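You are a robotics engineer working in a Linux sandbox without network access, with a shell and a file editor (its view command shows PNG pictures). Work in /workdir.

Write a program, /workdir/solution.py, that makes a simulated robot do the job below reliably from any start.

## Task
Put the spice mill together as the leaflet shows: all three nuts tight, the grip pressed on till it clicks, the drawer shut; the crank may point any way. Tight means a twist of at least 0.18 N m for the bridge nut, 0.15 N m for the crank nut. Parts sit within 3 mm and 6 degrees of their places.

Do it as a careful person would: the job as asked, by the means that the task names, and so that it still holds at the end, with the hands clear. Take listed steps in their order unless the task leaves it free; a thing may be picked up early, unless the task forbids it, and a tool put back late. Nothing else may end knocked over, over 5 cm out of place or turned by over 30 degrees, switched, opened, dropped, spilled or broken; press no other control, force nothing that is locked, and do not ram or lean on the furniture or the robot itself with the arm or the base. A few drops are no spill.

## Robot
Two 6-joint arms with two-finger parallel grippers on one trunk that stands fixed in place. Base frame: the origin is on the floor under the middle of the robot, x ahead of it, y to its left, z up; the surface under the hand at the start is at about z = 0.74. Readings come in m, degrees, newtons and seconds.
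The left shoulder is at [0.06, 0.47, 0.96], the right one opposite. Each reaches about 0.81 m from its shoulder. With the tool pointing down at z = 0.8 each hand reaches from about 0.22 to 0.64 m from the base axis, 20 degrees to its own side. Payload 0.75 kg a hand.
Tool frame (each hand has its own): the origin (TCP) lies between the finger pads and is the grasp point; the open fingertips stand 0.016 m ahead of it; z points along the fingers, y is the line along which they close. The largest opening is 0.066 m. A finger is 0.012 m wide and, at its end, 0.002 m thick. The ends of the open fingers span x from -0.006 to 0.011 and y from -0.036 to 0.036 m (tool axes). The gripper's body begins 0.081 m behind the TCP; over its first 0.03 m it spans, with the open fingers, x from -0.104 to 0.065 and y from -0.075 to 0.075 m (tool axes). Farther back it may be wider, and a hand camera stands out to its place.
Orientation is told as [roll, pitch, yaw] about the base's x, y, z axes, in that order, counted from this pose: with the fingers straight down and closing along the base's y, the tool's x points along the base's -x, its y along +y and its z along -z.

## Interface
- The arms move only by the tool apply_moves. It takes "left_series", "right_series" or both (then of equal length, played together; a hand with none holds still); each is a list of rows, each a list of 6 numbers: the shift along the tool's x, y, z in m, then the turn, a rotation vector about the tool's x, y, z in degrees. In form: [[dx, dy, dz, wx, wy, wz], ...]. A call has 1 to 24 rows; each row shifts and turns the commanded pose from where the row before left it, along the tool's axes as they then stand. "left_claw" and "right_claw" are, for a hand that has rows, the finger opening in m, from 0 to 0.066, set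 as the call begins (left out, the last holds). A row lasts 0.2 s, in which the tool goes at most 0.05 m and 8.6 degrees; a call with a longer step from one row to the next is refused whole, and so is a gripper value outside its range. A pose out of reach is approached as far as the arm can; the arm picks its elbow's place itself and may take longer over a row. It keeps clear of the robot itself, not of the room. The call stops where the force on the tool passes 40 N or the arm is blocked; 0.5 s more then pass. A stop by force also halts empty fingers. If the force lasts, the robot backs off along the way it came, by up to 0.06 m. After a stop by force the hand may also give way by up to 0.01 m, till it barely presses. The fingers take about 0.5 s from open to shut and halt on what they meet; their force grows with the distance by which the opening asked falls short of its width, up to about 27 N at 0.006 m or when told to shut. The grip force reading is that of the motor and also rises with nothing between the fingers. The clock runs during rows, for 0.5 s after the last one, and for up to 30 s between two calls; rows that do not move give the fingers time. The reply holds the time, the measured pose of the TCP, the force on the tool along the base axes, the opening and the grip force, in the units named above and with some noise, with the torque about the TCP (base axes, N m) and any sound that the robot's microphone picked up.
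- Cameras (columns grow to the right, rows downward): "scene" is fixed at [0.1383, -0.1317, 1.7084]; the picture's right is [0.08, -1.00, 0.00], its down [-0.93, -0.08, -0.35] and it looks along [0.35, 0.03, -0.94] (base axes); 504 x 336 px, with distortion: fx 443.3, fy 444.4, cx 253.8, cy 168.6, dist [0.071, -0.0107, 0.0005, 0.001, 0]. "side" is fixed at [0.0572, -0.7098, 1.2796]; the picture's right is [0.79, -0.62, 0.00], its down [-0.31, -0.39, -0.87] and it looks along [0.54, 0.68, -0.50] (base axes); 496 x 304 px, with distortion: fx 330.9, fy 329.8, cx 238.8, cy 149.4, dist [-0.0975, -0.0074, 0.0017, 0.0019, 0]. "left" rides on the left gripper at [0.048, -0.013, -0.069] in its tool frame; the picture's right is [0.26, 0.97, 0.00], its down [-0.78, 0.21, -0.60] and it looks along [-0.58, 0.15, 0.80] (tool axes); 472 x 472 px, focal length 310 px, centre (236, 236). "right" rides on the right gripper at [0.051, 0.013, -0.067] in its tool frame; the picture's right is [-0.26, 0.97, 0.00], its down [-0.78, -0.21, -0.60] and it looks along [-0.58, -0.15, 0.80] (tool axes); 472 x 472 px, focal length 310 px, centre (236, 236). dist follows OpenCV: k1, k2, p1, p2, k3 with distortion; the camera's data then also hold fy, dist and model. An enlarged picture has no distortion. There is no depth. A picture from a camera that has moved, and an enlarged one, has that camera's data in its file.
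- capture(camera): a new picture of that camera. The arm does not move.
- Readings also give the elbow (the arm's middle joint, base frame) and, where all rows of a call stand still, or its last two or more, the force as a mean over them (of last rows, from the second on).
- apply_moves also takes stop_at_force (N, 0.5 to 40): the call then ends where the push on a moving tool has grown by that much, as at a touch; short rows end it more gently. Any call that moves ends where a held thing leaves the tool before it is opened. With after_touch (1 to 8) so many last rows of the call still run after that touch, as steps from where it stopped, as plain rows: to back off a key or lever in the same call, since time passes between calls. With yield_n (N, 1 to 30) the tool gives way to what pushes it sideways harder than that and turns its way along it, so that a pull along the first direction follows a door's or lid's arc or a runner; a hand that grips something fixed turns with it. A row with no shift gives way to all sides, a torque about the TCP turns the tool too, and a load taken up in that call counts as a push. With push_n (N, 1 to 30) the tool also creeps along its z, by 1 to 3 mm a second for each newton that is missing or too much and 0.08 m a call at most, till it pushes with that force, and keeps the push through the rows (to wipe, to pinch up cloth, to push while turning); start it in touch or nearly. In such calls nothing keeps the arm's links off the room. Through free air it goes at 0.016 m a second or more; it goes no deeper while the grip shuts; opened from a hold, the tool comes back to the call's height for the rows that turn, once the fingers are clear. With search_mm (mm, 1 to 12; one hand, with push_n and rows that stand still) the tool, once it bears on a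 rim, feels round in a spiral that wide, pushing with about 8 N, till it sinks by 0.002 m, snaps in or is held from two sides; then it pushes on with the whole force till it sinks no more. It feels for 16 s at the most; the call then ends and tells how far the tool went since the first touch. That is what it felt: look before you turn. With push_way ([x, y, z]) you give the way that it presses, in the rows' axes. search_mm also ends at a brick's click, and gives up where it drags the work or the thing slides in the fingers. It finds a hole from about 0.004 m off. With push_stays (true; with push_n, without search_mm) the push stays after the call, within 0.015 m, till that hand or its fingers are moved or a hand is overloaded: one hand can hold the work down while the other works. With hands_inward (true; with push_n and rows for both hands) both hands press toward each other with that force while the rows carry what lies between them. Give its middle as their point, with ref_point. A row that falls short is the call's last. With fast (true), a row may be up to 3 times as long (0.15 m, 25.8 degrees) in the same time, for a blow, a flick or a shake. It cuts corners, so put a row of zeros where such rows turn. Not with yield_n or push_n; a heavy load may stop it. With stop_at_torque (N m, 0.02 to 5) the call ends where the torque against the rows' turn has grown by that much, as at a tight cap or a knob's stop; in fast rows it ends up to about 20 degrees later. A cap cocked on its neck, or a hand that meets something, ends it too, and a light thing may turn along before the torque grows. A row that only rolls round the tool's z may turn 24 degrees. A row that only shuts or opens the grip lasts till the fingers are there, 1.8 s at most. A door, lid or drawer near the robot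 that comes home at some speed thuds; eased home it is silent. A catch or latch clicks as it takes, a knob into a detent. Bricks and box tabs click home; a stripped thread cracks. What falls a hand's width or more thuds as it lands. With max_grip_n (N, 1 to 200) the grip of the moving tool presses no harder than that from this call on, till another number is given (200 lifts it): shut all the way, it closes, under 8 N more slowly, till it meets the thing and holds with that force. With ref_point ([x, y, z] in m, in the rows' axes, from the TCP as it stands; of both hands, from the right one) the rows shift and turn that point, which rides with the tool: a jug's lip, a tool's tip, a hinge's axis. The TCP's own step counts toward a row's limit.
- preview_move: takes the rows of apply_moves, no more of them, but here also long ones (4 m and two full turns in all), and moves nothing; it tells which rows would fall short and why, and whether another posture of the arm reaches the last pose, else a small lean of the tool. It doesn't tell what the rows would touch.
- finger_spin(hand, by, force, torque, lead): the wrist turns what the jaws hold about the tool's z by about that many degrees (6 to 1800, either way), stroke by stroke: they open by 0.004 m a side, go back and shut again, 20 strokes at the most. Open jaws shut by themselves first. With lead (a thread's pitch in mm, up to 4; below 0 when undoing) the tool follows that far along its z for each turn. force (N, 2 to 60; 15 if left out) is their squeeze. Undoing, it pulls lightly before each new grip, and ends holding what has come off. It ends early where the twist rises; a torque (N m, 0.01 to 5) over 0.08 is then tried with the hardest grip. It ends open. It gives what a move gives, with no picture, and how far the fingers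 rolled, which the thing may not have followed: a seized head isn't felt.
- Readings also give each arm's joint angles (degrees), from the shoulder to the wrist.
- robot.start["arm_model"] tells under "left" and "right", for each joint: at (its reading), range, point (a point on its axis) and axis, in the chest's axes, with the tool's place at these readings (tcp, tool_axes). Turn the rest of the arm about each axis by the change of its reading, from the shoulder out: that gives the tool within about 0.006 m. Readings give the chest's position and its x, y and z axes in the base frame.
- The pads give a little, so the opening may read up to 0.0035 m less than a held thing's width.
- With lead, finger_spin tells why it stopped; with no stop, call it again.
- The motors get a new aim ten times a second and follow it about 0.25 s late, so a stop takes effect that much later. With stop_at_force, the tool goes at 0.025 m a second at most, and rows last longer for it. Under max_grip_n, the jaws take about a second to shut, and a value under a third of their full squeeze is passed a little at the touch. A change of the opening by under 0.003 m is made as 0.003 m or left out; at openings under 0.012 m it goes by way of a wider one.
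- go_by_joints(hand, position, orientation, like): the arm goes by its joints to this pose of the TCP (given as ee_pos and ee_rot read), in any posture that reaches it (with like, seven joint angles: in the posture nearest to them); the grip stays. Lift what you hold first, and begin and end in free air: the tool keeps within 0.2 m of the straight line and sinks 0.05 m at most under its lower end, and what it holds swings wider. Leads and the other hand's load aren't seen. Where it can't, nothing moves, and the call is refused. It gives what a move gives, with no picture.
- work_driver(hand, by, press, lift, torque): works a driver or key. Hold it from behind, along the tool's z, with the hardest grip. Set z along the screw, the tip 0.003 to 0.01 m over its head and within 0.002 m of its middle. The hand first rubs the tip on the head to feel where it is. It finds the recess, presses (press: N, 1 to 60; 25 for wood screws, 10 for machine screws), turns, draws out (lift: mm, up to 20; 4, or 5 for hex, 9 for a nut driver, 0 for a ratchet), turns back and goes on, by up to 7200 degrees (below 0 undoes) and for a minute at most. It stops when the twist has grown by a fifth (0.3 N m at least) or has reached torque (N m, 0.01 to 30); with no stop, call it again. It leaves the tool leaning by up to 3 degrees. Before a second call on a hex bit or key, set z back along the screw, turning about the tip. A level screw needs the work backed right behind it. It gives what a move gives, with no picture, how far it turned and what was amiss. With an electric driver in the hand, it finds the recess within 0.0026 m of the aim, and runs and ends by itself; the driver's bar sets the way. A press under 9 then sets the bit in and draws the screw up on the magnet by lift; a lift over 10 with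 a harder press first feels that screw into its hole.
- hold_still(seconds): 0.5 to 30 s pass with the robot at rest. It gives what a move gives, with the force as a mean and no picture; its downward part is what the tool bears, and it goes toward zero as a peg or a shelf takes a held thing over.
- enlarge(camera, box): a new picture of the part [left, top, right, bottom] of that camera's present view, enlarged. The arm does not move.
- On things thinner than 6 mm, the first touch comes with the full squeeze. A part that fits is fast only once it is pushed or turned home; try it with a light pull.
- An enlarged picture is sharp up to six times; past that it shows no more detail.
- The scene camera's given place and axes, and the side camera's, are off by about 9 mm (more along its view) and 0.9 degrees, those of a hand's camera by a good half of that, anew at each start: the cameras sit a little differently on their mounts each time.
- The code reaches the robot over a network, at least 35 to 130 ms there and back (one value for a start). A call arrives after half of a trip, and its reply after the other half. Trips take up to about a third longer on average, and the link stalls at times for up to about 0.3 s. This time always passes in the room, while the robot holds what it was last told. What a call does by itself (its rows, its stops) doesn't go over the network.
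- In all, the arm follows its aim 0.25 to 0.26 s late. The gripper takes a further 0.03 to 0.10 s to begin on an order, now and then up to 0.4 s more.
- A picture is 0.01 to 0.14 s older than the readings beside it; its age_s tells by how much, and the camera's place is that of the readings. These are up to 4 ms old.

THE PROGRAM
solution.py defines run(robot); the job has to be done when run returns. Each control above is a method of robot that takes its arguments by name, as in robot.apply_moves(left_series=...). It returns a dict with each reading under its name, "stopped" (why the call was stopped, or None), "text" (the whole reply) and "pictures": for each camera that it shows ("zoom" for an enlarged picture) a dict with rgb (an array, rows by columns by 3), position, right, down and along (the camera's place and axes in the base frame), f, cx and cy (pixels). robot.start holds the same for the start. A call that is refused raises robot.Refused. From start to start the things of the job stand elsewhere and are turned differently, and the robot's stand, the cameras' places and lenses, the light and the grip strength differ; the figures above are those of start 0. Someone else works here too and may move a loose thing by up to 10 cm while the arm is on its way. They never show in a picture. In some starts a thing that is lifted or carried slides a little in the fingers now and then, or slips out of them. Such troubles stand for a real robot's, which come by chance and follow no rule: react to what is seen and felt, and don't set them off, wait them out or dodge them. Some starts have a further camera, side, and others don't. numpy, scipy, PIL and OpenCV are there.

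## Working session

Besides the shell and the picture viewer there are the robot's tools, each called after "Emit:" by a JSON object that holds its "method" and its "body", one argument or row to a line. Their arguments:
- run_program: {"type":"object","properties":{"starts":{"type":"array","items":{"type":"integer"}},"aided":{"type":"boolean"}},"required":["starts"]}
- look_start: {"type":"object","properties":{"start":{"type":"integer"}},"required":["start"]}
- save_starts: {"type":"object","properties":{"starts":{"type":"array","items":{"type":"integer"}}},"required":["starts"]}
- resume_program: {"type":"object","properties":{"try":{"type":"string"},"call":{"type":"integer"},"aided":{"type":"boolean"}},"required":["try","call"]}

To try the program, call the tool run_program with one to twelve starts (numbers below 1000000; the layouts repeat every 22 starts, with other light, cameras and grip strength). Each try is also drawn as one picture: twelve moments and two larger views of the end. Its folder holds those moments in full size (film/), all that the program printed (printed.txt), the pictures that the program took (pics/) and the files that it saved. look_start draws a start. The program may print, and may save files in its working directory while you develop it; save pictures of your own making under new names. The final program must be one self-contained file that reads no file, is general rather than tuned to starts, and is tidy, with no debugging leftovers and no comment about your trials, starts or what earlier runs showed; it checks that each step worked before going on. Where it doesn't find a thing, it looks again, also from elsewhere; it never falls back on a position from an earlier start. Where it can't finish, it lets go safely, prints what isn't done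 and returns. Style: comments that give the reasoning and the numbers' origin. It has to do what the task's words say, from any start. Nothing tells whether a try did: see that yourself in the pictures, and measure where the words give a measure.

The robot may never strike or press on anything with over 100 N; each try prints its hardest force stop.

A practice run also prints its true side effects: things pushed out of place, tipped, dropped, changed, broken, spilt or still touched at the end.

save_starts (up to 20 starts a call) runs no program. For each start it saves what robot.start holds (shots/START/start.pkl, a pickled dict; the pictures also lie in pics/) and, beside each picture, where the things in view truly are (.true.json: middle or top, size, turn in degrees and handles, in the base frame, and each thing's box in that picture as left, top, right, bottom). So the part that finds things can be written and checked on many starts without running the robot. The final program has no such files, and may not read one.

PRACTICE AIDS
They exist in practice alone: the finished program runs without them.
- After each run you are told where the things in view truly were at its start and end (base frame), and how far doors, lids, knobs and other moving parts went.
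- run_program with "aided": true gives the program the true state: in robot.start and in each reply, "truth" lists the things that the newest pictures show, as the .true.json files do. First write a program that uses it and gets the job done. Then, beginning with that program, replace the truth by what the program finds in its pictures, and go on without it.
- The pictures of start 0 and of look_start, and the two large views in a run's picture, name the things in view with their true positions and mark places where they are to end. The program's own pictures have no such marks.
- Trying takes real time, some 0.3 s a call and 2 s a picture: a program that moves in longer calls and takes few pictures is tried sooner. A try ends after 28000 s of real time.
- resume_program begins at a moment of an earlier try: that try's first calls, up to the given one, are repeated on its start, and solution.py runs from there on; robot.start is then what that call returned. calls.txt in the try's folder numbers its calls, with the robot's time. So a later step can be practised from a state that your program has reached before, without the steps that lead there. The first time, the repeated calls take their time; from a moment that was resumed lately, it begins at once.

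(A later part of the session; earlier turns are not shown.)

```bash
cd /workdir; cat src/30_arm.py src/40_plan.py src/50_survey.py
```

```text
# ---------------------------------------------------------------------------------------------------------------
# The arms.  The links' lengths and the joints' ranges are those of robot.start["arm_model"].
# ---------------------------------------------------------------------------------------------------------------

SHOULDERS = {'left': np.array([60, 470, 960.0]), 'right': np.array([60, -470, 960.0])}
UPPER_ARM, ELBOW_KINK, FOREARM, HAND = np.hypot(60, 300), np.degrees(np.arctan2(60, 300)), 300, 200
# The ranges less a margin for sag and corrections; elbow and wrist also keep away from straight.
LOWEST, HIGHEST = np.array([-120, -95, 28, -150, 14, -168]), np.array([120, 67, 165, 150, 122, 168])
OPEN = 66


def forward(q, side):
    """The pose that the robot reads at joint angles q, in its base frame."""
    return (shift(*SHOULDERS[side]) @ turn(2, q[0]) @ turn(1, q[1]) @ shift(60, 0, 300) @ turn(1, q[2])
            @ shift(z=FOREARM) @ turn(2, q[3]) @ turn(1, q[4]) @ turn(2, q[5]) @ shift(z=HAND))


def inverse(M, side):
    """The joint angles for such a pose, elbow up; the elbow is straight where the pose is out of reach."""
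    wrist = M[:3, 3] - HAND * M[:3, 2] - SHOULDERS[side]
    bend = np.arccos(np.clip((wrist @ wrist - UPPER_ARM ** 2 - FOREARM ** 2) / (2 * UPPER_ARM * FOREARM), -1, 1))
    q1, q3 = heading(wrist), np.degrees(bend) + ELBOW_KINK
    q2 = (heading((wrist[2], norm(wrist[:2]))) - ELBOW_KINK
          - heading((UPPER_ARM + FOREARM * np.cos(bend), FOREARM * np.sin(bend))))
    W = (turn(2, q1) @ turn(1, q2 + q3)).T @ pose(M[:3, :3])
    return np.array([q1, q2, q3, heading(W[:2, 2]), slant(W), heading((-W[2, 0], W[2, 1]))])


class Arm:
    """One arm with its gripper and camera.

    The true tool pose is base @ forward(read angles + offsets) @ tool; calibration finds all three.  Moves are
    always counted from the pose that is read, so whatever the last move fell short by is made up in the next.
    """

    def __init__(self, robot, side):
        self.robot, self.side = robot, side
        self.base, self.offsets, self.tool = np.eye(4), np.zeros(6), np.eye(4)
        self.held, self.heard = None, ''
        self.take(robot.start)
        self.mount = inv(self.reading) @ camera_pose(robot.start['pictures'][side])
        self.eye = self.mount
        self.lens = robot.start['pictures'][side]

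    def take(self, reply):
        R = Rotation.from_euler('xyz', reply[self.side + '_ee_rot'], degrees=True).as_matrix() @ np.diag([-1, 1, -1])
        self.reading = pose(R, np.array(reply[self.side + '_ee_pos']) * 1e3)
        self.width = reply[self.side + '_gripper_width'] * 1e3
        self.force = np.array(reply[self.side + '_ft_force'], float)
        self.torque = np.array(reply[self.side + '_wrist_torque'], float)
        self.reply = reply
        self.heard += reply.get('heard') or ''

    def pose_at(self, q):
        return self.base @ forward(q + self.offsets, self.side) @ self.tool

    def joints_for(self, P):
        return inverse(inv(self.base) @ P @ inv(self.tool), self.side) - self.offsets

    @property
    def joints(self):
        return inverse(self.reading, self.side)

    @property
    def pose(self):
        return self.pose_at(self.joints)

    @property
    def shoulder(self):
        return apply(self.base, SHOULDERS[self.side])

    def margin(self, P):
        """How many degrees the joints have to spare at a pose."""
        q = self.joints_for(P)
        return min((q - LOWEST).min(), (HIGHEST - q).min())

    def play(self, readings, claw=None, **options):
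        """Moves through poses as the robot would read them.  Tells whether the move ran to its end."""
        for first in range(0, len(readings), 24):
            last, rows = self.reading, []
            for M in readings[first:first + 24]:
                row = to_vector(inv(last) @ M)
                # What the arm lags by comes on top of the first row, which must stay within a row's limits.
                row /= max(1, max(norm(row[:3]) / 48, norm(row[3:]) / 8.4) / (3 if options.get('fast') else 1))
                rows.append([float(v) for v in (*row[:3] / 1e3, *row[3:])])
                last = last @ from_vector(row)
            order = {self.side + '_series': rows, **options}
            if claw is not None:
                order[self.side + '_claw'] = float(np.clip(claw, 0, OPEN)) / 1e3
            self.take(self.robot.apply_moves(**order))
            if self.reply['stopped']:
                return False
        return True

    def follow(self, poses, claw=None, **options):
        return self.play([forward(self.joints_for(P), self.side) for P in poses], claw, **options)

    def line(self, P, step=12.0, claw=None, **options):
        """Goes straight to a pose in rows of about step."""
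        start = self.pose
        way = gap(start, P)
        n = int(max(norm(way[:3]) / step, norm(way[3:]) / min(step, 6))) + 1
        return self.follow([moved(start, way * (i + 1) / n) for i in range(n)], claw, **options)

    def swing(self, q, claw=None):
        """Goes to joint angles, turning all joints evenly; it starts and ends softly."""
        start = self.joints
        probe = [forward(start + (q - start) * t, self.side) for t in np.linspace(0, 1, 9)]
        ways = np.array([gap(a, b) for a, b in zip(probe, probe[1:])])
        n = int(8 * max(norm(ways[:, :3], axis=1).max() / 40, norm(ways[:, 3:], axis=1).max() / 7)) + 3
        speed = np.r_[0.3, np.ones(n - 2), 0.3]
        return self.play([forward(start + (q - start) * t, self.side) for t in np.cumsum(speed) / speed.sum()], claw)

    def jaws(self, width, **options):
        self.play([self.reading] * 2, width, **options)

    def settle(self, P, within=0.6, above=1.5, below=1.5, tries=8):
        """Creeps to a pose through the joints' friction.  It nears the height from above, where the lag is least."""
        for _ in range(tries):
            way = gap(self.pose, P)
            if -above < way[2] < below:
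                if norm(way[:2]) < within and norm(way[3:]) < 0.7:
                    break
                way[2] = 0
            way[2] *= 0.7 if way[2] < 0 else 1.3
            self.line(moved(self.pose, way), 2)

    @property
    def bearing(self):
        """Whether the hand presses down on something: in free air the joints' friction reads as 3 N at most."""
        return self.force[2] > 5

    def ease(self):
        """Takes the downward push off, so that the hand doesn't drop when it lets go.  It gives 1 mm for up to 1.3 N."""
        for _ in range(5):
            if self.force[2] < 3:
                break
            self.line(shift(z=self.force[2] - 1) @ self.pose, 6)

    def fingers(self, tool, shapes=FINGER_MASKS):
        return [(shape, tool @ shift(y=side * self.width / 2)) for shape, side in zip(shapes, (1, -1))]

    def look(self, at=None, size=None):
        """A view from the hand's camera; with a point, enlarged to about size (mm) around it."""
        if at is None:
            picture = self.robot.capture(camera=self.side)['pictures'][self.side]
        else:
            whole = View(self.lens, self.pose @ self.eye)
            half = np.clip(0.5 * size * whole.f / norm(at - whole.camera[:3, 3]), 45, whole.size.min() / 2)
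            u = np.clip(whole.pixels(at), half, whole.size - half)
            box = [int(v) for v in (*(u - half), *(u + half))]
            picture = self.robot.enlarge(camera=self.side, box=box)['pictures']['zoom']
        self.reading = camera_pose(picture) @ inv(self.mount)
        if self.held:
            self.held[0].pose = self.pose @ self.held[1]
        view = View(picture, self.pose @ self.eye, self.fingers(self.pose))
        view.joints = self.joints
        return view

    def find_eye(self):
        """Finds how the camera really sits on the hand, from the fingers' outlines at three openings."""
        sights = []
        for width in (26, 45, OPEN):
            self.jaws(width)
            view = self.look()
            view.camera, view.blockers = self.mount, []
            sights += [(view, shape, offset) for shape, offset in self.fingers(np.eye(4), FINGERS)]
        # The mount is off by up to 10 mm, mostly along the view, and by about half a degree.
        fits = [fit(sights, shift(*self.mount[:3, 2] * depth), np.eye(4), (3, 3, 6, 0.4, 0.4, 0.4), self.mount,
                    reaches=(30, 20, 14, 10, 6, 4, 3, 2, 2)) for depth in (-9, -3, 3, 9)]
        best = max(fits, key=lambda f: f.score)
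        self.eye = inv(best.pose) @ self.mount
        print('eye', best.score, self.eye[:3, 3])
        return best.score
# ---------------------------------------------------------------------------------------------------------------
# Room: what the hand must keep clear of, and the grasps
# ---------------------------------------------------------------------------------------------------------------

def post(r, z0, z1, x=0, y=0):
    return x - r, x + r, y - r, y + r, z0, z1, r


# Boxes (x0, x1, y0, y1, z0, z1, radius of the upright edges) that enclose each thing.
SOLIDS = {
    'mill': [(-84, 56, -66, 66, 0, PORCH, 6), (-42, 42, -46, 46, 0, TOP, 0), (-48, 48, -60, 60, 58, TOP, 6),
             *(post(r, TOP, z, y=y) for y in (-STUD_Y, STUD_Y) for r, z in ((3, STUD_TIP), (6, TOP + 4)))],
    'block': [(-35, 35, -35, 35, 0, 18, 6)],
    'drawer': [(-36, 36, -29, 29, 0, 31, 0), (-54, -36, -9, 9, 7, 24, 3)],
    'spindle': [post(13, 0, 10), post(5, -11, 106)],
    'ring': [post(21, 0, 26)],
    'hopper': [post(34, 17, 34), post(29, 0, 17)],
    'bridge': [(-60, 60, -12, 12, 0, 14, 11)],
    'nut': [post(13, 0, 16)],
    'crank': [post(11, 0, 11.5), (0, 79, -7, 7, 0, 9.5, 6), post(3.5, 0, 25, x=PIN)],
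    'cap': [post(13, 0, 18)],
    'grip': [post(13.5, 9, 33), post(10, 0, 9)],
    'leaflet': [(-3, 100, -213, 213, 0, 312, 0)],
    'hand': [(-14, 11, -23, 23, -2, 16, 3), (-24, 17, -39, 39, -35, -2, 10), (-32, 32, -42, 42, -81, -35, 10),
             (-24, 24, -76, 76, -107, -80, 0), (24, 66, -24, 24, -92, -66, 0), (-36, 36, -34, 34, -240, -107, 10),
             (-110, -34, -34, 34, -152, -103, 0)],      # one that stays at the mill, in its tool's frame
    'stand': [(-300, 208, -700, 700, 0, 843, 0)],       # the plate that carries the arms, in the base frame
}


def grid(x0, x1, y0, y1, z0, z1, step):
    """Points on the faces of a box."""
    axes = [np.linspace(a, b, int((b - a) / step) + 2) for a, b in ((x0, x1), (y0, y1), (z0, z1))]
    points = np.stack(np.meshgrid(*axes), -1).reshape(-1, 3)
    return points[((points == (x0, y0, z0)) | (points == (x1, y1, z1))).any(1)]


def finger_points():
    """Points on the finger at +y when shut; its sections are (z, x0, x1, y0, y1)."""
    sections = np.array([(-81, -25, 25, 5, 26), (-55, -32, 32, 5, 27), (-35, -23, 16, 4, 25), (16, -5, 6, 0, 2)])
    rows = [[np.interp(z, sections[:, 0], column) for column in sections.T[1:]] + [z, z]
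            for z in np.linspace(-81, 16, 17)]
    return np.unique(np.vstack([grid(*row, 7) for row in rows]), axis=0)


FINGER_POINTS = finger_points()
# The fingers' rail, the hand's camera, the wrist, and the large camera mount.
HAND_POINTS = np.vstack([grid(-24, 24, -76, 76, -107, -80, 10), grid(25, 66, -24, 24, -92, -66, 10),
                         grid(-34, 34, -28, 28, -215, -107, 14), grid(-110, -34, -34, 34, -152, -103, 14)])


LOOSE = ('drawer', 'block', 'hopper', 'bridge', 'crank', 'ring', 'nut', 'nut', 'cap', 'grip', 'spindle')


class Thing:
    def __init__(self, kind, M):
        self.kind, self.pose, self.shape, self.loose = kind, M, SHAPES.get(kind), kind in LOOSE

    @property
    def middle(self):
        return apply(self.pose, self.shape.middle)


class Room:
    """The table and some things on it."""

    def __init__(self, things):
        self.boxes = []
        for thing in things:
            for *bounds, r in SOLIDS[thing.kind]:
                low, high = np.array(bounds[::2], float), np.array(bounds[1::2], float)
                self.boxes.append((inv(thing.pose @ shift(*(low + high) / 2)), (high - low) / 2 - (r, r, 0), r))

    def __add__(self, other):
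        both = Room([])
        both.boxes = self.boxes + other.boxes
        return both

    def distance(self, points, limit=30.0):
        """The least distance from some points to the things, up to a limit."""
        middle = (points.min(0) + points.max(0)) / 2
        radius = norm(points - middle, axis=1).max()
        for frame, half, r in self.boxes:
            if norm(np.maximum(abs(apply(frame, middle)) - half, 0)) - r - radius < limit:
                d = abs(apply(frame, points)) - half
                flat = np.hypot(*np.maximum(d[:, :2], 0).T) + np.minimum(d[:, :2].max(1), 0) - r
                both = np.hypot(np.maximum(flat, 0), np.maximum(d[:, 2], 0)) + np.minimum(np.maximum(flat, d[:, 2]), 0)
                limit = min(limit, both.min())
        return limit

    def clearance(self, P, opening):
        """How near the hand comes to anything.  Only the fingertips are let near the table."""
        finger = FINGER_POINTS + (0, opening / 2, 0)
        fingers, hand = apply(P, np.vstack([finger, finger * (1, -1, 1)])), apply(P, HAND_POINTS)
        return min(self.distance(fingers), self.distance(hand) - 2, hand[:, 2].min() - 2, 8 * fingers[:, 2].min())


class Grasp:
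    """The tool's pose on a part, the part's width there, the opening to come with, and how little it is liked."""

    def __init__(self, M, width, opening, cost):
        self.pose, self.width, self.opening, self.cost = M, width, opening, cost


PAD = 9         # how far ahead of the TCP the fingers bear on a part: they taper, and meet it near their tips
TILTS = (10, 20, 30, 38, 45, 52)


def pinch(point, azimuth, tilt, width, cost=0.0, spare=16):
    return Grasp(lean(point, azimuth, tilt) @ shift(z=-PAD), width, min(width + spare, OPEN), cost + abs(tilt - 25) / 30)


def grasps_for(kind):
    if kind == 'drawer':
        return [pinch((-18, 0, 18), azimuth, tilt, 56) for azimuth in (0, 180) for tilt in TILTS]
    if kind == 'spindle':
        return [pinch((0, 0, 66), 0, tilt, 10, spare=24) for tilt in TILTS]
    if kind == 'ring':
        return [pinch((0, 0, 21), 0, tilt, 42, spare=14) for tilt in TILTS]
    if kind == 'hopper':
        # Wider than the jaws open, it is taken by its wall, which flares by 14 degrees near the rim.
        return [Grasp(shift(0, side * 31.6, 29) @ turn(0, -side * 14) @ lean((0, 0, 0), 0, tilt) @ shift(z=-PAD - 1),
                      3, 22, tilt / 30) for side in (1, -1) for tilt in (0, *TILTS)]
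    if kind == 'bridge':
        return [pinch((x, 0, 12), 0, tilt, 24, (x / 25) ** 2) for x in (0, -14, -28, -40) for tilt in TILTS]
    if kind == 'nut':
        return [pinch((0, 0, 11), 0, tilt, 26) for tilt in TILTS]
    if kind == 'cap':
        return [pinch((0, 0, 11), 0, tilt, 26) for tilt in TILTS]
    if kind == 'crank':
        return [pinch((x, 0, 10.5), azimuth, tilt, 14) for x, azimuth in ((20, 0), (26, 180)) for tilt in TILTS]
    # The grip lies on its side, so the fingers come at it from any angle to its axis.
    return [pinch((0, 0, 22.5), 0, tilt, 27, abs(abs(tilt) - 55) / 60 - abs(tilt - 25) / 30 + 0.5 * (tilt < 0))
            for tilt in (-100, -85, -70, -55, -45, -35, -26, 40, 50, 60, 70, 80, 90, 100, 110, 120, 127)]
# ---------------------------------------------------------------------------------------------------------------
# Searching a whole picture: colour proposes places, the edge fit confirms them
# ---------------------------------------------------------------------------------------------------------------

TABLE_Z = 740
# The mat around the mill, as far as the job's things can lie on it: x and y in the mill's frame.
WORK_AREA = (-260, 260, -440, 470)

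# Tints as log(red / green), log(blue / green) and log(brightness), each less the mat's, and their spreads.
# Taken against the mat they hardly depend on the light or the camera.
WOOD, BLACK = ((0.39, -0.28, -0.1), (0.12, 0.14, 0.6)), ((0.13, 0.12, -0.65), (0.09, 0.09, 0.4))
TINTS = {'mill': ((0.41, -0.12, -0.5), (0.12, 0.1, 0.5)), 'block': WOOD, 'drawer': WOOD, 'grip': WOOD,
         'hopper': ((0.7, -0.63, -0.9), (0.22, 0.35, 0.7)), 'crank': ((1.0, 0.02, -0.3), (0.3, 0.18, 0.7)),
         'nut': ((0.3, -0.75, 0), (0.17, 0.3, 0.8)), 'ring': ((0.08, 0.08, -0.4), (0.09, 0.09, 0.8)),
         'bridge': BLACK, 'cap': BLACK}
# After how many degrees a thing looks the same again, and in what steps its heading is tried.
TURNS = {'mill': (360, 12), 'block': (90, 10), 'drawer': (360, 10), 'bridge': (180, 6), 'crank': (360, 8),
         'grip': (360, 20), 'cap': (60, 20), 'hopper': (1, 1), 'ring': (1, 1), 'nut': (1, 1), 'spindle': (1, 1)}
# How a thing lies on the table.  The grip rests on its bulge and the rim of its narrow end, which tilts it 15 degrees.
RESTS = {kind: np.eye(4) for kind in SHAPES}
RESTS['grip'] = shift(-16, 0, 7.7) @ turn(1, 75.2)
RESTS['leaflet'] = turn(1, 30)


def overview(robot, corners):
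    """One sharp picture without distortion of the scene within some corners (base frame), joined from enlargements."""
    lens = robot.start['pictures']['scene']
    p = apply(inv(camera_pose(lens)), corners)
    p = p[:, :2] / p[:, 2:]
    r2, (k1, k2) = (p ** 2).sum(1, keepdims=True), lens.get('dist', (0, 0))[:2]
    u = p * (1 + k1 * r2 + k2 * r2 ** 2) * lens['f'] + (lens['cx'], lens['cy'])
    wanted = cv2.convexHull(u.astype(np.float32))
    size = np.array(lens['rgb'].shape[1::-1])
    tile = size // 4                    # four times enlarged, a pixel is about 0.7 mm
    last = np.clip(u.max(0) - tile, 0, size - tile)
    first = np.clip(u.min(0), 0, last)
    counts = np.ceil((last - first) / (tile - 8)).astype(int) + 1
    tiles = []
    for x in np.linspace(first[0], last[0], counts[0]).astype(int):
        for y in np.linspace(first[1], last[1], counts[1]).astype(int):
            if cv2.intersectConvexConvex(wanted, np.float32(oblong(x, x + tile[0], y, y + tile[1])))[0] > 0:
                box = [int(v) for v in (x, y, x + tile[0], y + tile[1])]
                tiles.append(robot.enlarge(camera='scene', box=box)['pictures']['zoom'])
    f = tiles[0]['f']
    spans = np.array([[(np.array(corner) - (t['cx'], t['cy'])) * f / t['f']
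                       for corner in ((0, 0), t['rgb'].shape[1::-1])] for t in tiles])
    origin = spans[:, 0].min(0)
    size = tuple(int(v) for v in spans[:, 1].max(0) - origin)
    total, weight = 0, 1e-6
    for t, span in zip(tiles, spans):
        k = f / t['f']
        to_whole = np.c_[np.eye(2) * k, span[0] - origin + (k - 1) / 2]
        inside = np.pad(np.ones(np.subtract(t['rgb'].shape[:2], 2), np.uint8), 1)
        share = cv2.warpAffine(cv2.distanceTransform(inside, cv2.DIST_C, 3), to_whole, size)[..., None]
        total = total + share * cv2.warpAffine(t['rgb'], to_whole, size, flags=cv2.INTER_CUBIC)
        weight = weight + share
    return dict(tiles[0], rgb=(total / weight).astype(np.uint8), cx=-origin[0], cy=-origin[1])


class Tints:
    """A view's colours as tints against the mat, at half its size."""

    def __init__(self, view, area=WORK_AREA):
        self.view = view
        log = np.log(view.image[::2, ::2] + 4)
        tint = np.stack([log[..., 0] - log[..., 1], log[..., 2] - log[..., 1], log.mean(2)], -1)
        rows, columns = np.indices(tint.shape[:2])
        x, y, _ = np.moveaxis(self.ground(np.stack([columns, rows], -1), 0), -1, 0)
        self.inside = (x > area[0]) & (x < area[1]) & (y > area[2]) & (y < area[3]) & (tint[..., 2] > 2.2)
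        green = self.inside & (tint[..., 0] + tint[..., 1] < -0.1)
        self.tint = tint - (np.median(tint[green], 0) if green.any() else 0)
        self.mat = np.exp(-0.5 * ((self.tint[..., :2] / 0.07) ** 2).sum(2))

    def ground(self, u, z):
        """Where the rays through some pixels meet the height z."""
        view = self.view
        rays = np.concatenate([(2 * u - view.centre) / view.f, np.ones_like(u[..., :1])], -1) @ view.camera[:3, :3].T
        return view.camera[:3, 3] + rays * (z - view.camera[2, 3]) / np.minimum(rays[..., 2:], -1e-3)

    def likeness(self, kind):
        middle, spread = TINTS[kind]
        return np.exp(-0.5 * (((self.tint - middle) / spread) ** 2).sum(2)) * (1 - self.mat)

    def covered(self, things):
        mask = np.zeros(self.mat.shape, np.uint8)
        for shape, M in things:
            for triangle in np.int32(self.view.pixels(apply(M, shape.points)).clip(-9999, 9999) / 2)[shape.triangles]:
                cv2.fillConvexPoly(mask, triangle, 1)
        return mask > 0

    def belief(self, kind, found, others):
        """Rates a fit from 0 to 1: by its edges, the colour within them, and a change of colour outside."""
        likeness, free = self.likeness(kind), ~self.covered([*others, *self.view.blockers])
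        whole = self.covered([(SHAPES[kind], found.pose)])
        around = (cv2.dilate(whole.view(np.uint8), np.ones((9, 9))) > 0) & ~whole & free
        if (whole & free).sum() < 0.45 * whole.sum() or not around.any():
            return 0.0
        inside, outside = likeness[whole & free].mean(), likeness[around].mean()
        return found.score * float(np.clip((inside - outside) / (0.12 if kind == 'ring' else 0.25), 0, 1))

    def search(self, kind, others, sigma):
        """The likeliest fit of a thing that lies on the table, and the belief in it."""
        shape, view = SHAPES[kind], self.view
        middle = apply(RESTS[kind], shape.middle)
        scale = view.f / 2 / norm(self.ground(view.size / 4, 0) - view.camera[:3, 3])
        blur = np.clip(0.35 * shape.radius * scale, 2, 30)
        likeness = (self.likeness(kind) * ~self.covered([*others, *view.blockers])).astype(np.float32)
        blobs = (cv2.GaussianBlur(likeness, (0, 0), blur) - cv2.GaussianBlur(likeness, (0, 0), 2.5 * blur)) * self.inside
        best, headings = (0.0, None), range(0, *TURNS[kind])
        for _ in range(4 + 30 // len(headings)):
            _, peak, _, u = cv2.minMaxLoc(blobs)
            if peak < 0.02 or best[0] > 0.7:
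                break
            cv2.circle(blobs, u, int(3 * blur), 0, -1)
            x, y, _ = self.ground(np.array(u, float), middle[2])
            guesses = [shift(x, y) @ turn(2, a) @ shift(*-middle[:2]) @ RESTS[kind] for a in headings]
            slid = [view.slide(shape, M, 8 + 0.3 * shape.radius, others) for M in guesses]
            for match, M in sorted(slid, key=lambda s: -s[0])[:2]:
                if match > 0.1:
                    at = apply(M, shape.middle)
                    # Sliding goes across the view; back along the ray, the thing is on the table again.
                    M = shift(*(self.ground(view.pixels(at) / 2, middle[2]) - at)) @ M
                    found = fit([(view, shape, np.eye(4))], M, M, sigma, pose(None, apply(M, shape.middle)), others)
                    best = max(best, (self.belief(kind, found, others), found), key=lambda b: b[0])
        return best

    def leaflet(self):
        """The leaflet stands behind the mill and faces it; it is matched by its outline alone."""
        view, shape = self.view, SHAPES['leaflet']
        slid = [view.slide(shape, shift(160, y) @ turn(2, a) @ RESTS['leaflet'], 80, step=4)
                for a in range(-30, 31, 2) for y in (-100, 0, 100)]
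        fits = []
        for _, M in sorted(slid, key=lambda s: -s[0])[:4]:
            M = shift(*self.ground(view.pixels(M[:3, 3]) / 2, 0) - M[:3, 3]) @ M
            fits.append(fit([(view, shape, np.eye(4))], M, M, (30, 30, 3, 0.5, 1, 5), pose(None, M[:3, 3]),
                            reaches=(24, 16, 10, 6, 4, 3, 2)))
        return max(fits, key=lambda f: f.score)
```

```bash
cd /workdir; cat src/60_job.py src/70_handle.py
```

```text
# ---------------------------------------------------------------------------------------------------------------
# Knowing where things are, and getting about among them
# ---------------------------------------------------------------------------------------------------------------

PARKED = {'left': np.array([20, -20, 97, 0, 100, 0.0]), 'right': np.array([-20, -20, 97, 0, 100, 0.0])}
MIDDLE = np.array([0, 0, TOP])          # of the mill


class Cell:
    """The two arms and the things on the table."""

    def __init__(self, robot):
        self.robot = robot
        self.arms = [Arm(robot, side) for side in SHOULDERS]
        self.mill, self.stand = Thing('mill', np.eye(4)), Thing('stand', np.eye(4))
        self.things = [self.mill, self.stand]
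        self.sightings = []

    def other(self, arm):
        return self.arms[arm is self.arms[0]]

    def room(self, *without):
        return Room([t for t in self.things if t not in without])

    def scenery(self, *without):
        return [(t.shape, t.pose) for t in self.things if t.shape and t not in without]

    # ----- calibration -----

    def find_mill(self):
        """Finds the mill in the overview, and so where the robot and the scene camera stand in its frame."""
        x0, x1, y0, y1 = area = (300, 720, -300, 300)       # where both arms can work on it
        picture = overview(self.robot, level(oblong(x0 - 100, x1 + 100, y0 - 100, y1 + 100), TABLE_Z))
        view = View(picture, shift(z=-TABLE_Z) @ camera_pose(picture))
        belief, found = Tints(view, area).search('mill', [], (8, 8, 8, 0.5, 0.5, 6))
        if belief < 0.45:
            raise Trouble('the mill was not found')
        self.scene = inv(found.pose) @ view.camera
        self.base = shift(z=-TABLE_Z) @ turn(2, -heading(found.pose[:2, 0])) @ shift(*-found.pose[:2, 3])
        self.unknowns = np.zeros(28)
        self.solve()

    def solve(self):
        """Fits the robot's place, and each arm's joint offsets and tool offset, to all sightings of the mill."""
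        def adopt(x):
            self.stand.pose = shift(*x[:3]) @ turn(2, x[3]) @ self.base
            for i, arm in enumerate(self.arms):
                arm.base = self.stand.pose
                arm.offsets, arm.tool = x[4 + 12 * i:10 + 12 * i], from_vector(x[10 + 12 * i:16 + 12 * i])

        def errors(x):
            adopt(x)
            frame = shift(*MIDDLE)
            rest = [root @ to_vector(inv(frame) @ arm.pose_at(q) @ mill @ frame) for arm, q, mill, root in self.sightings]
            spread = np.r_[25, 25, 3, 1, np.tile([1, 1.5, 2, 3, 3, 3, 2, 2, 2, 0.5, 0.5, 0.5], 2)]
            return np.concatenate([*rest, x / spread])

        self.unknowns = least_squares(errors, self.unknowns, loss='soft_l1', f_scale=2, xtol=1e-4).x
        adopt(self.unknowns)

    def see_mill(self, arm, sigma=(3, 3, 3, 0.7, 0.7, 0.7), view=None):
        """Where the mill is by this arm's reckoning, here and now; None if it is not made out."""
        view = view or arm.look()
        frame = shift(*MIDDLE)
        found = locate(view, self.mill.shape, np.eye(4), sigma, frame, self.scenery(self.mill))
        if found.score < 0.5 or found.count < 60:
            return None
        # What the arm's model leaves unexplained, 0.5 mm and 0.15 degrees, bounds the worth of a sighting.
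        spread = np.linalg.inv(found.weight + 1e-6 * np.eye(6)) + np.diag(np.repeat([0.5, 0.15], 3) ** 2)
        root = np.linalg.cholesky(np.linalg.inv(spread)).T
        self.sightings.append((arm, view.joints, inv(arm.pose_at(view.joints)) @ found.pose, root))
        return found.pose

    def calibrate(self, arm):
        """Looks at the mill in postures that differ in every joint."""
        outward = heading(-arm.shoulder)
        # The fingers stand out best against the plain mat.
        for x, y in ((-150, 100), (-120, 220), (-60, 300), (-180, 20)):
            self.travel(arm, lean((x, y * np.sign(arm.shoulder[1]), 300), outward, 0))
            if arm.find_eye() > 0.6:
                break
        else:
            raise Trouble(f'the {arm.side} camera did not make out its fingers')
        seen = 0
        for tilt, aside, twist, distance in ((25, 0, 0, 190), (40, 30, 0, 170), (10, 35, 25, 170), (5, 0, -30, 150),
                                             (20, -35, -20, 170), (40, -30, 15, 160), (45, 0, 0, 150), (25, 0, 0, 130)):
            # The camera sees best what lies a little above the fingers' line.
            poses = [lean(MIDDLE, outward + aside * k, tilt + more) @ turn(2, twist * k) @ shift(30, 0, -distance - back)
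                     for more, back, k in ((0, 0, 1), (8, 20, 1), (15, 40, 0.8), (20, 80, 0.6), (25, 120, 0.5))]
            poses = [P for P in poses if arm.margin(P) > 0 and self.room().clearance(P, OPEN) > 25]
            if poses:
                self.travel(arm, shift(z=15) @ poses[0])
                arm.line(poses[0])
                if self.see_mill(arm, (20, 20, 15, 3, 3, 3) if seen < 3 else (6, 6, 6, 1.5, 1.5, 1.5)) is not None:
                    seen += 1
                    self.solve()
        if seen < 4:
            raise Trouble(f'the {arm.side} camera did not make out the mill')

    # ----- finding the parts -----

    def outlook(self, arm, point):
        """A pose from which the hand's camera sees a point on the table and what lies around it, or None."""
        room = self.room()
        for tilt in (10, 25, 40):
            for aside in (0, -25, 25, -50, 50):
                P = lean(point, heading(point - arm.shoulder) + aside, tilt) @ shift(20, 0, -240)
                if (arm.margin(P) > 0 and room.clearance(P, OPEN) > 25
                        and not View(arm.lens, P @ arm.eye).hidden(point[None], self.scenery()).any()):
                    return P

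    def views(self, by_hand):
        """Views of the mat: the scene camera's first, then the hands' of what that one sees worst."""
        for arm in self.arms:
            self.park(arm)
        yield View(overview(self.robot, apply(inv(self.base), level(oblong(*WORK_AREA), 0))), self.scene)
        for arm in self.arms if by_hand else ():
            side = np.sign(arm.shoulder[1])
            for x, y in ((85, 20), (-130, 40), (20, 130), (-190, 280), (90, 300)):
                P = self.outlook(arm, np.array([x, side * y, 15]))
                if P is not None:
                    self.travel(arm, P, OPEN)
                    yield arm.look()
            self.park(arm)

    def missing(self):
        kinds = list(LOOSE)
        for thing in self.things:
            if thing.kind in kinds:
                kinds.remove(thing.kind)
        return kinds

    def survey(self, by_hand=True):
        """Looks for all things whose place isn't known."""
        for view in self.views(by_hand):
            tints = Tints(view)
            if not any(t.kind == 'leaflet' for t in self.things):
                found = tints.leaflet()
                if found.score > 0.7 and found.count > 80:
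                    self.things.append(Thing('leaflet', found.pose))
            for kind in self.missing():
                if kind != 'spindle':
                    belief, found = tints.search(kind, self.scenery(), (4, 4, 2, 0.5, 0.5, 8))
                    print('survey', kind, round(belief, 2), found and to_vector(found.pose))
                    if belief > 0.3:
                        self.things.append(Thing(kind, found.pose))
                        if kind == 'block' and 'spindle' in self.missing():
                            self.things.append(Thing('spindle', found.pose @ shift(z=18)))
            if not self.missing():
                break

    def forget(self, thing):
        """A part is not where it was thought to be; the spindle may have been moved with its block."""
        self.things = [t for t in self.things if t is not thing and (thing.kind, t.kind) != ('spindle', 'block')]

    def loose(self, kind):
        """The loose things of a kind."""
        if kind in self.missing():
            self.survey()
        things = [t for t in self.things if t.kind == kind and t.loose]
        if not things:
            raise Trouble(f'the {kind} was not found')
        return things

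    # ----- getting about -----

    def raised(self, arm, P, height):
        """A pose higher up, drawn in toward the shoulder as far as the reach asks."""
        inward = (arm.shoulder - P[:3, 3]) * (1, 1, 0)
        for share in np.arange(0, 0.3, 0.02):
            higher = shift(*inward * share + (0, 0, height)) @ P
            if arm.margin(higher) > -3:
                break
        return higher

    def travel(self, arm, P, claw=None):
        """Takes the hand, and what it holds, to a pose over all that is in the way."""
        room, start = self.room(*[arm.held[0]] if arm.held else []), arm.pose
        opening = max(arm.width, claw or 0)

        def clearance(M):
            if arm.held is None:
                return room.clearance(M, opening)
            load = apply(M @ arm.held[1], arm.held[0].shape.points)
            return min(room.clearance(M, opening), room.distance(load), load[:, 2].min())

        def shortfall(route):
            stops, worst = [arm.joints, *route], 0
            for a, b in zip(stops, stops[1:]):
                for t in np.linspace(0, 1, int(abs(b - a).max() / 2) + 2)[1:]:
                    M = arm.pose_at(a + (b - a) * t)
                    # The arm strays the more, the farther it is from either end.
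                    wanted = min(25, *(c + 0.2 * norm(M[:3, 3] - end[:3, 3]) for c, end in ends))
                    worst = max(worst, wanted - clearance(M))
            return worst

        ends, best = [(clearance(M), M) for M in (start, P)], None
        for height in (0, 60, 110, 160, 210, 260, 310):
            route = [arm.joints_for(self.raised(arm, M, height - M[2, 3])) for M in (start, P) if height > M[2, 3] + 15]
            route.append(arm.joints_for(P))
            short = shortfall(route)
            if best is None or short < best[0]:
                best = short, route
            if short < 2:
                break
        for q in best[1]:
            if not arm.swing(q, claw):
                raise Trouble(f'the {arm.side} arm was stopped on its way: {arm.reply["stopped"]}')

    def park(self, arm):
        if abs(arm.joints - PARKED[arm.side]).max() > 6:
            self.travel(arm, arm.pose_at(PARKED[arm.side]))
# ---------------------------------------------------------------------------------------------------------------
# Choosing grasps, picking a part up and setting it down
# ---------------------------------------------------------------------------------------------------------------

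APPROACH = 55       # the hand comes in along its fingers from this far, where its camera sees all of a part


class Hold:
    """An arm and a grasp that can take or leave a part at a pose, and how awkward that is."""

    def __init__(self, cost, arm, grasp, M, stroke=0):
        self.cost, self.arm, self.grasp, self.pose, self.stroke = cost, arm, grasp, M, stroke


def spins(kind):
    """The turns about a part's own axis that leave it as it is."""
    return range(0, 360, {'drawer': 360, 'crank': 360, 'bridge': 180, 'cap': 60}.get(kind, 10))


def easiest(arm, grasp, room, opening, options):
    """The least awkward of some options (the part's pose, the tool's path), by joint margins and clearance."""
    rated = []
    for M, path in options:
        q = arm.joints_for(path[0])
        if (q > LOWEST).all() and (q < HIGHEST).all():
            margin = min(arm.margin(P) for P in path)
            if margin > -2:
                rated.append((max(0, 1 - margin / 12) + (abs(q[3]) + abs(q[5])) / 300, M, path))
    best = Hold(np.inf, arm, grasp, None)
    for cost, M, path in sorted(rated, key=lambda r: r[0]):
        crowding = 0
        for P in path:
            if cost + crowding < best.cost:
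                clear = room.clearance(P, opening)
                crowding = max(crowding, 2 * max(0, 1 - clear / 12) ** 2 if clear > 2.5 else np.inf)
        if cost + crowding < best.cost:
            best = Hold(cost + crowding, arm, grasp, M)
    return best


def hold_on_table(arm, grasp, kind, M, room):
    options = []
    for spin in spins(kind):
        P = M @ turn(2, spin) @ grasp.pose
        # A lying part is taken with the jaws about level.
        if abs(P[2, 1]) < (0.1 if slant(M) > 45 else 0.3) and P[2, 2] < -0.3:
            options.append((M @ turn(2, spin), [P, P @ shift(z=-18), P @ shift(z=-APPROACH), shift(z=25) @ P]))
    return easiest(arm, grasp, room, grasp.opening, options)


def hold_on_mill(goals, way_out, arm, grasp, room):
    """The part comes to one of its goals against way_out, a shift; the hand leaves along its fingers."""
    options = [(goal, [goal @ grasp.pose, goal @ grasp.pose @ shift(z=-25),
                       *(shift(*np.multiply(way_out, k)) @ goal @ grasp.pose for k in (0.25, 0.5, 1))]) for goal in goals]
    return easiest(arm, grasp, room, min(grasp.width + 8, OPEN), options)


# A nut on its thread is held this much nearer the fingertips than it is carried, which keeps them 6 mm off its seat.
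SHALLOW = shift(z=-4.5)


def hold_for_turning(seat, arm, grasp, room):
    """The longest stroke about a nut's axis, up to 144 degrees; the pose is the nut's where the stroke begins."""
    def free(angle):
        path = [seat @ turn(2, angle) @ shift(z=height) @ grasp.pose @ SHALLOW for height in (0, 10, 22)]
        return all(arm.margin(P) > 0 for P in path) and all(room.clearance(P, grasp.opening) > 3.5 for P in path)

    angles = heading(seat[:3, 3] - arm.shoulder) + np.arange(-120, 121, 6)
    angles = np.array([a for a in angles if free(a)])
    run = max(np.split(angles, np.flatnonzero(np.diff(angles) > 7) + 1), key=len)
    stroke = min(6 * (len(run) - 1), 144)
    if stroke < 36:
        return Hold(np.inf, arm, grasp, None)
    return Hold(200 / stroke - 1, arm, grasp, seat @ turn(2, run.mean() + stroke / 2), stroke)


class Handler(Cell):
    def plan(self, thing, leave):
        """The legs (a hold to take, a hold to leave) that bring a part to the mill: one, or two by way of the table.

        leave(arm, grasp, room) gives the hold at the mill.  The legs come with their cost.
        """
        room, kind = self.room(thing), thing.kind
        ways = [(arm, grasp) for arm in self.arms for grasp in grasps_for(kind)]
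        takes = [hold_on_table(arm, grasp, kind, thing.pose, room) for arm, grasp in ways]
        leaves = [leave(arm, grasp, room) for arm, grasp in ways]

        def cost(leg):
            return leg[0].cost + leg[1].cost + leg[0].grasp.cost

        best = [min(zip(takes, leaves), key=cost)]
        takes, leaves = (sorted((h for h in holds if h.cost < np.inf), key=lambda h: h.cost + h.grasp.cost)[:4]
                         for holds in (takes, leaves))
        if not takes or not leaves:
            return np.inf, []
        # A second leg takes a minute and is one more chance to slip, so it has to be clearly easier.
        limit = cost(best[0]) - 2
        if kind != 'spindle' and limit > sum(h.cost + h.grasp.cost for h in (takes[0], leaves[0])):
            for M in self.free_places(thing, takes[0].arm, leaves[0].arm):
                first = min(((h, hold_on_table(h.arm, h.grasp, kind, M, room)) for h in takes), key=cost)
                if cost(first) < limit:
                    second = min(((hold_on_table(h.arm, h.grasp, kind, M, room), h) for h in leaves), key=cost)
                    if cost(first) + cost(second) < limit:
                        best, limit = [first, second], cost(first) + cost(second) - 0.3
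        return sum(cost(leg) + 2 for leg in best), best

    def free_places(self, thing, *arms):
        """Poses on free parts of the mat, those first that the arms reach best."""
        room, middle = self.room(thing), apply(RESTS[thing.kind], thing.shape.middle)
        spots = [np.array([x, y, 5.0]) for x in range(WORK_AREA[0] + 70, 60, 30) for y in range(-300, 301, 30)]
        spots = [p for p in spots if room.distance(p[None], 99) > thing.shape.radius + 22]
        spots.sort(key=lambda p: max(abs(norm((p - arm.shoulder)[:2]) - 450) for arm in arms))
        headings = range(0, TURNS[thing.kind][0], 20)
        return [shift(*p[:2]) @ turn(2, a) @ shift(*-middle[:2]) @ RESTS[thing.kind] for p in spots[:8] for a in headings]

    def see_lying(self, arm, thing, spread):
        view = arm.look(thing.middle, 2.2 * thing.shape.radius + 4 * spread)
        sigma = (spread, spread, 1.5, 0.5, 0.5, spread if TURNS[thing.kind][0] > 1 else 0.1)
        found = locate(view, thing.shape, thing.pose, sigma, others=self.scenery(thing))
        if found.score < 0.3:
            self.forget(thing)
            raise Trouble(f'the {thing.kind} is not where it was')
        thing.pose = found.pose

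    def see_held(self, arm, spread=1.0):
        """Measures how the part sits in the fingers."""
        thing, held = arm.held
        view = arm.look(apply(arm.pose @ held, thing.shape.middle), 2.3 * thing.shape.radius)
        tool = arm.pose
        # Between the pads it can slide, and turn about the line along which they close, far more than otherwise.
        found = locate(view, thing.shape, tool @ held, np.array([2, 0.7, 2, 2, 5, 2]) * spread, tool @ shift(z=PAD),
                       self.scenery(thing))
        arm.held = thing, inv(tool) @ found.pose
        return found

    def pick(self, thing, hold):
        arm, grasp = hold.arm, hold.grasp
        self.park(self.other(arm))
        thing.pose = hold.pose
        self.travel(arm, shift(z=12) @ thing.pose @ grasp.pose @ shift(z=-APPROACH), OPEN)
        arm.line(thing.pose @ grasp.pose @ shift(z=-APPROACH))
        self.see_lying(arm, thing, 6)
        arm.line(thing.pose @ grasp.pose @ shift(z=-28), 8)
        self.see_lying(arm, thing, 1.5)
        P = thing.pose @ grasp.pose
        arm.settle(P @ shift(z=-22), 1.2, 3, 5)
        arm.line(P @ shift(z=-9), 3, grasp.opening)
        arm.settle(P, 0.8, 1, 2)
        print('before', gap(P, arm.pose))
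        if norm(gap(P, arm.pose)[:3]) > 5:
            raise Trouble(f'the hand did not get to the {thing.kind}')
        arm.jaws(0, max_grip_n=200)
        print('width', arm.width, gap(P, arm.pose))
        if not -4.5 < arm.width - grasp.width < 3:
            raise Trouble(f'the fingers missed the {thing.kind}')
        arm.held, arm.taken = (thing, inv(arm.pose) @ thing.pose), Hold(0, arm, grasp, thing.pose)
        self.lift(arm, 30)
        self.see_held(arm)

    def lift(self, arm, height):
        """Goes straight up.  The shoulder's friction first swallows some 15 mm, so it goes in stages and steers."""
        start = arm.pose
        for _ in range(int(height / 10) + 4):
            left = height - (arm.pose - start)[2, 3]
            if left < 4:
                break
            arm.line(shift(z=height - left + 14) @ start, 4)

    def lower(self, arm, P, free=0.0, step=4.0, feel=4.0, axis=None):
        """Lowers the hand to a pose, or till it bears on something.  Gives the height left.

        It steers down to the height free above the pose.  Where a rim holds it up, it feels round in
        spirals up to feel wide, also turning a little about an upright axis.
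        """
        lag, width = 0.0, 2.5
        while True:
            start = arm.pose
            way = gap(start, P)
            left, stuck = -way[2], arm.bearing or lag > 30
            if left < 1.2 or (stuck and (left < 3 or width > feel)):
                return left
            if stuck:
                a = np.arange(1, 25) * np.pi / 4
                r = width * np.minimum(a / 12, np.minimum(1, (a[-1] - a) / 2))
                about = start if axis is None else axis
                about, twist = shift(*about[:3, 3]), r * np.sin(a / 3) * (0 if axis is None else 0.5)
                arm.follow([shift(x + way[0], y + way[1]) @ about @ turn(2, t) @ inv(about) @ start
                            for x, y, t in zip(r * np.cos(a), r * np.sin(a), twist)])
                sunk = (start - arm.pose)[2, 3]
                lag, width = lag - sunk, 2.5 if sunk > 3 else width + 1.5
                print('    wiggle', gap(P, arm.pose), round(lag, 1), arm.force)
                continue
            # Steering a part that is caught would only wind the arm up.
            way *= 1 if left > free and lag < 5 else 0
            way[2] = -min(step if lag < 5 else 3, left + 0.5)
            arm.line(moved(start, way), step / 2.5)
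            lag = max(lag - way[2] - (start - arm.pose)[2, 3], 0)
            print('    sink', gap(P, arm.pose), round(lag, 1), arm.force)

    def let_go(self, arm, opening):
        thing, held = arm.held
        arm.ease()
        thing.pose, arm.held = arm.pose @ held, None
        arm.jaws(opening)
        self.withdraw(arm)

    def withdraw(self, arm):
        arm.line(shift(z=12) @ arm.pose @ shift(z=-45), 6)

    def set_down(self, hold):
        arm = hold.arm
        thing = arm.held[0]
        self.travel(arm, shift(z=40) @ hold.pose @ inv(arm.held[1]))
        arm.line(shift(z=18) @ hold.pose @ inv(arm.held[1]), 6)
        self.see_held(arm)
        self.lower(arm, hold.pose @ inv(arm.held[1]))
        self.let_go(arm, hold.grasp.opening)
        thing.pose = shift(*(thing.pose - hold.pose)[:2, 3]) @ hold.pose

    def fetch(self, kind, leave):
        """Gets a part into a hand that can bring it to the mill; gives the hold for that."""
        plans = [(*self.plan(thing, leave), thing) for thing in self.loose(kind)]
        cost, legs, thing = min(plans, key=lambda plan: plan[0])
        if cost == np.inf:
            raise Trouble(f'no way was found to bring the {kind} to the mill')
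        print('PLAN', thing.kind, *[f'{a.arm.side} {a.cost:.1f} {b.cost:.1f} {a.grasp.pose[:3, 3]} {180 - slant(a.grasp.pose):.0f} {to_vector(b.pose)}' for a, b in legs])
        if len(legs) > 1:
            self.pick(thing, legs[0][0])
            self.set_down(legs[0][1])
        take, hold = legs[-1]
        if len(legs) > 1:
            take.pose = shift(*(thing.pose - legs[0][1].pose)[:2, 3]) @ take.pose
        self.pick(thing, take)
        return hold
```

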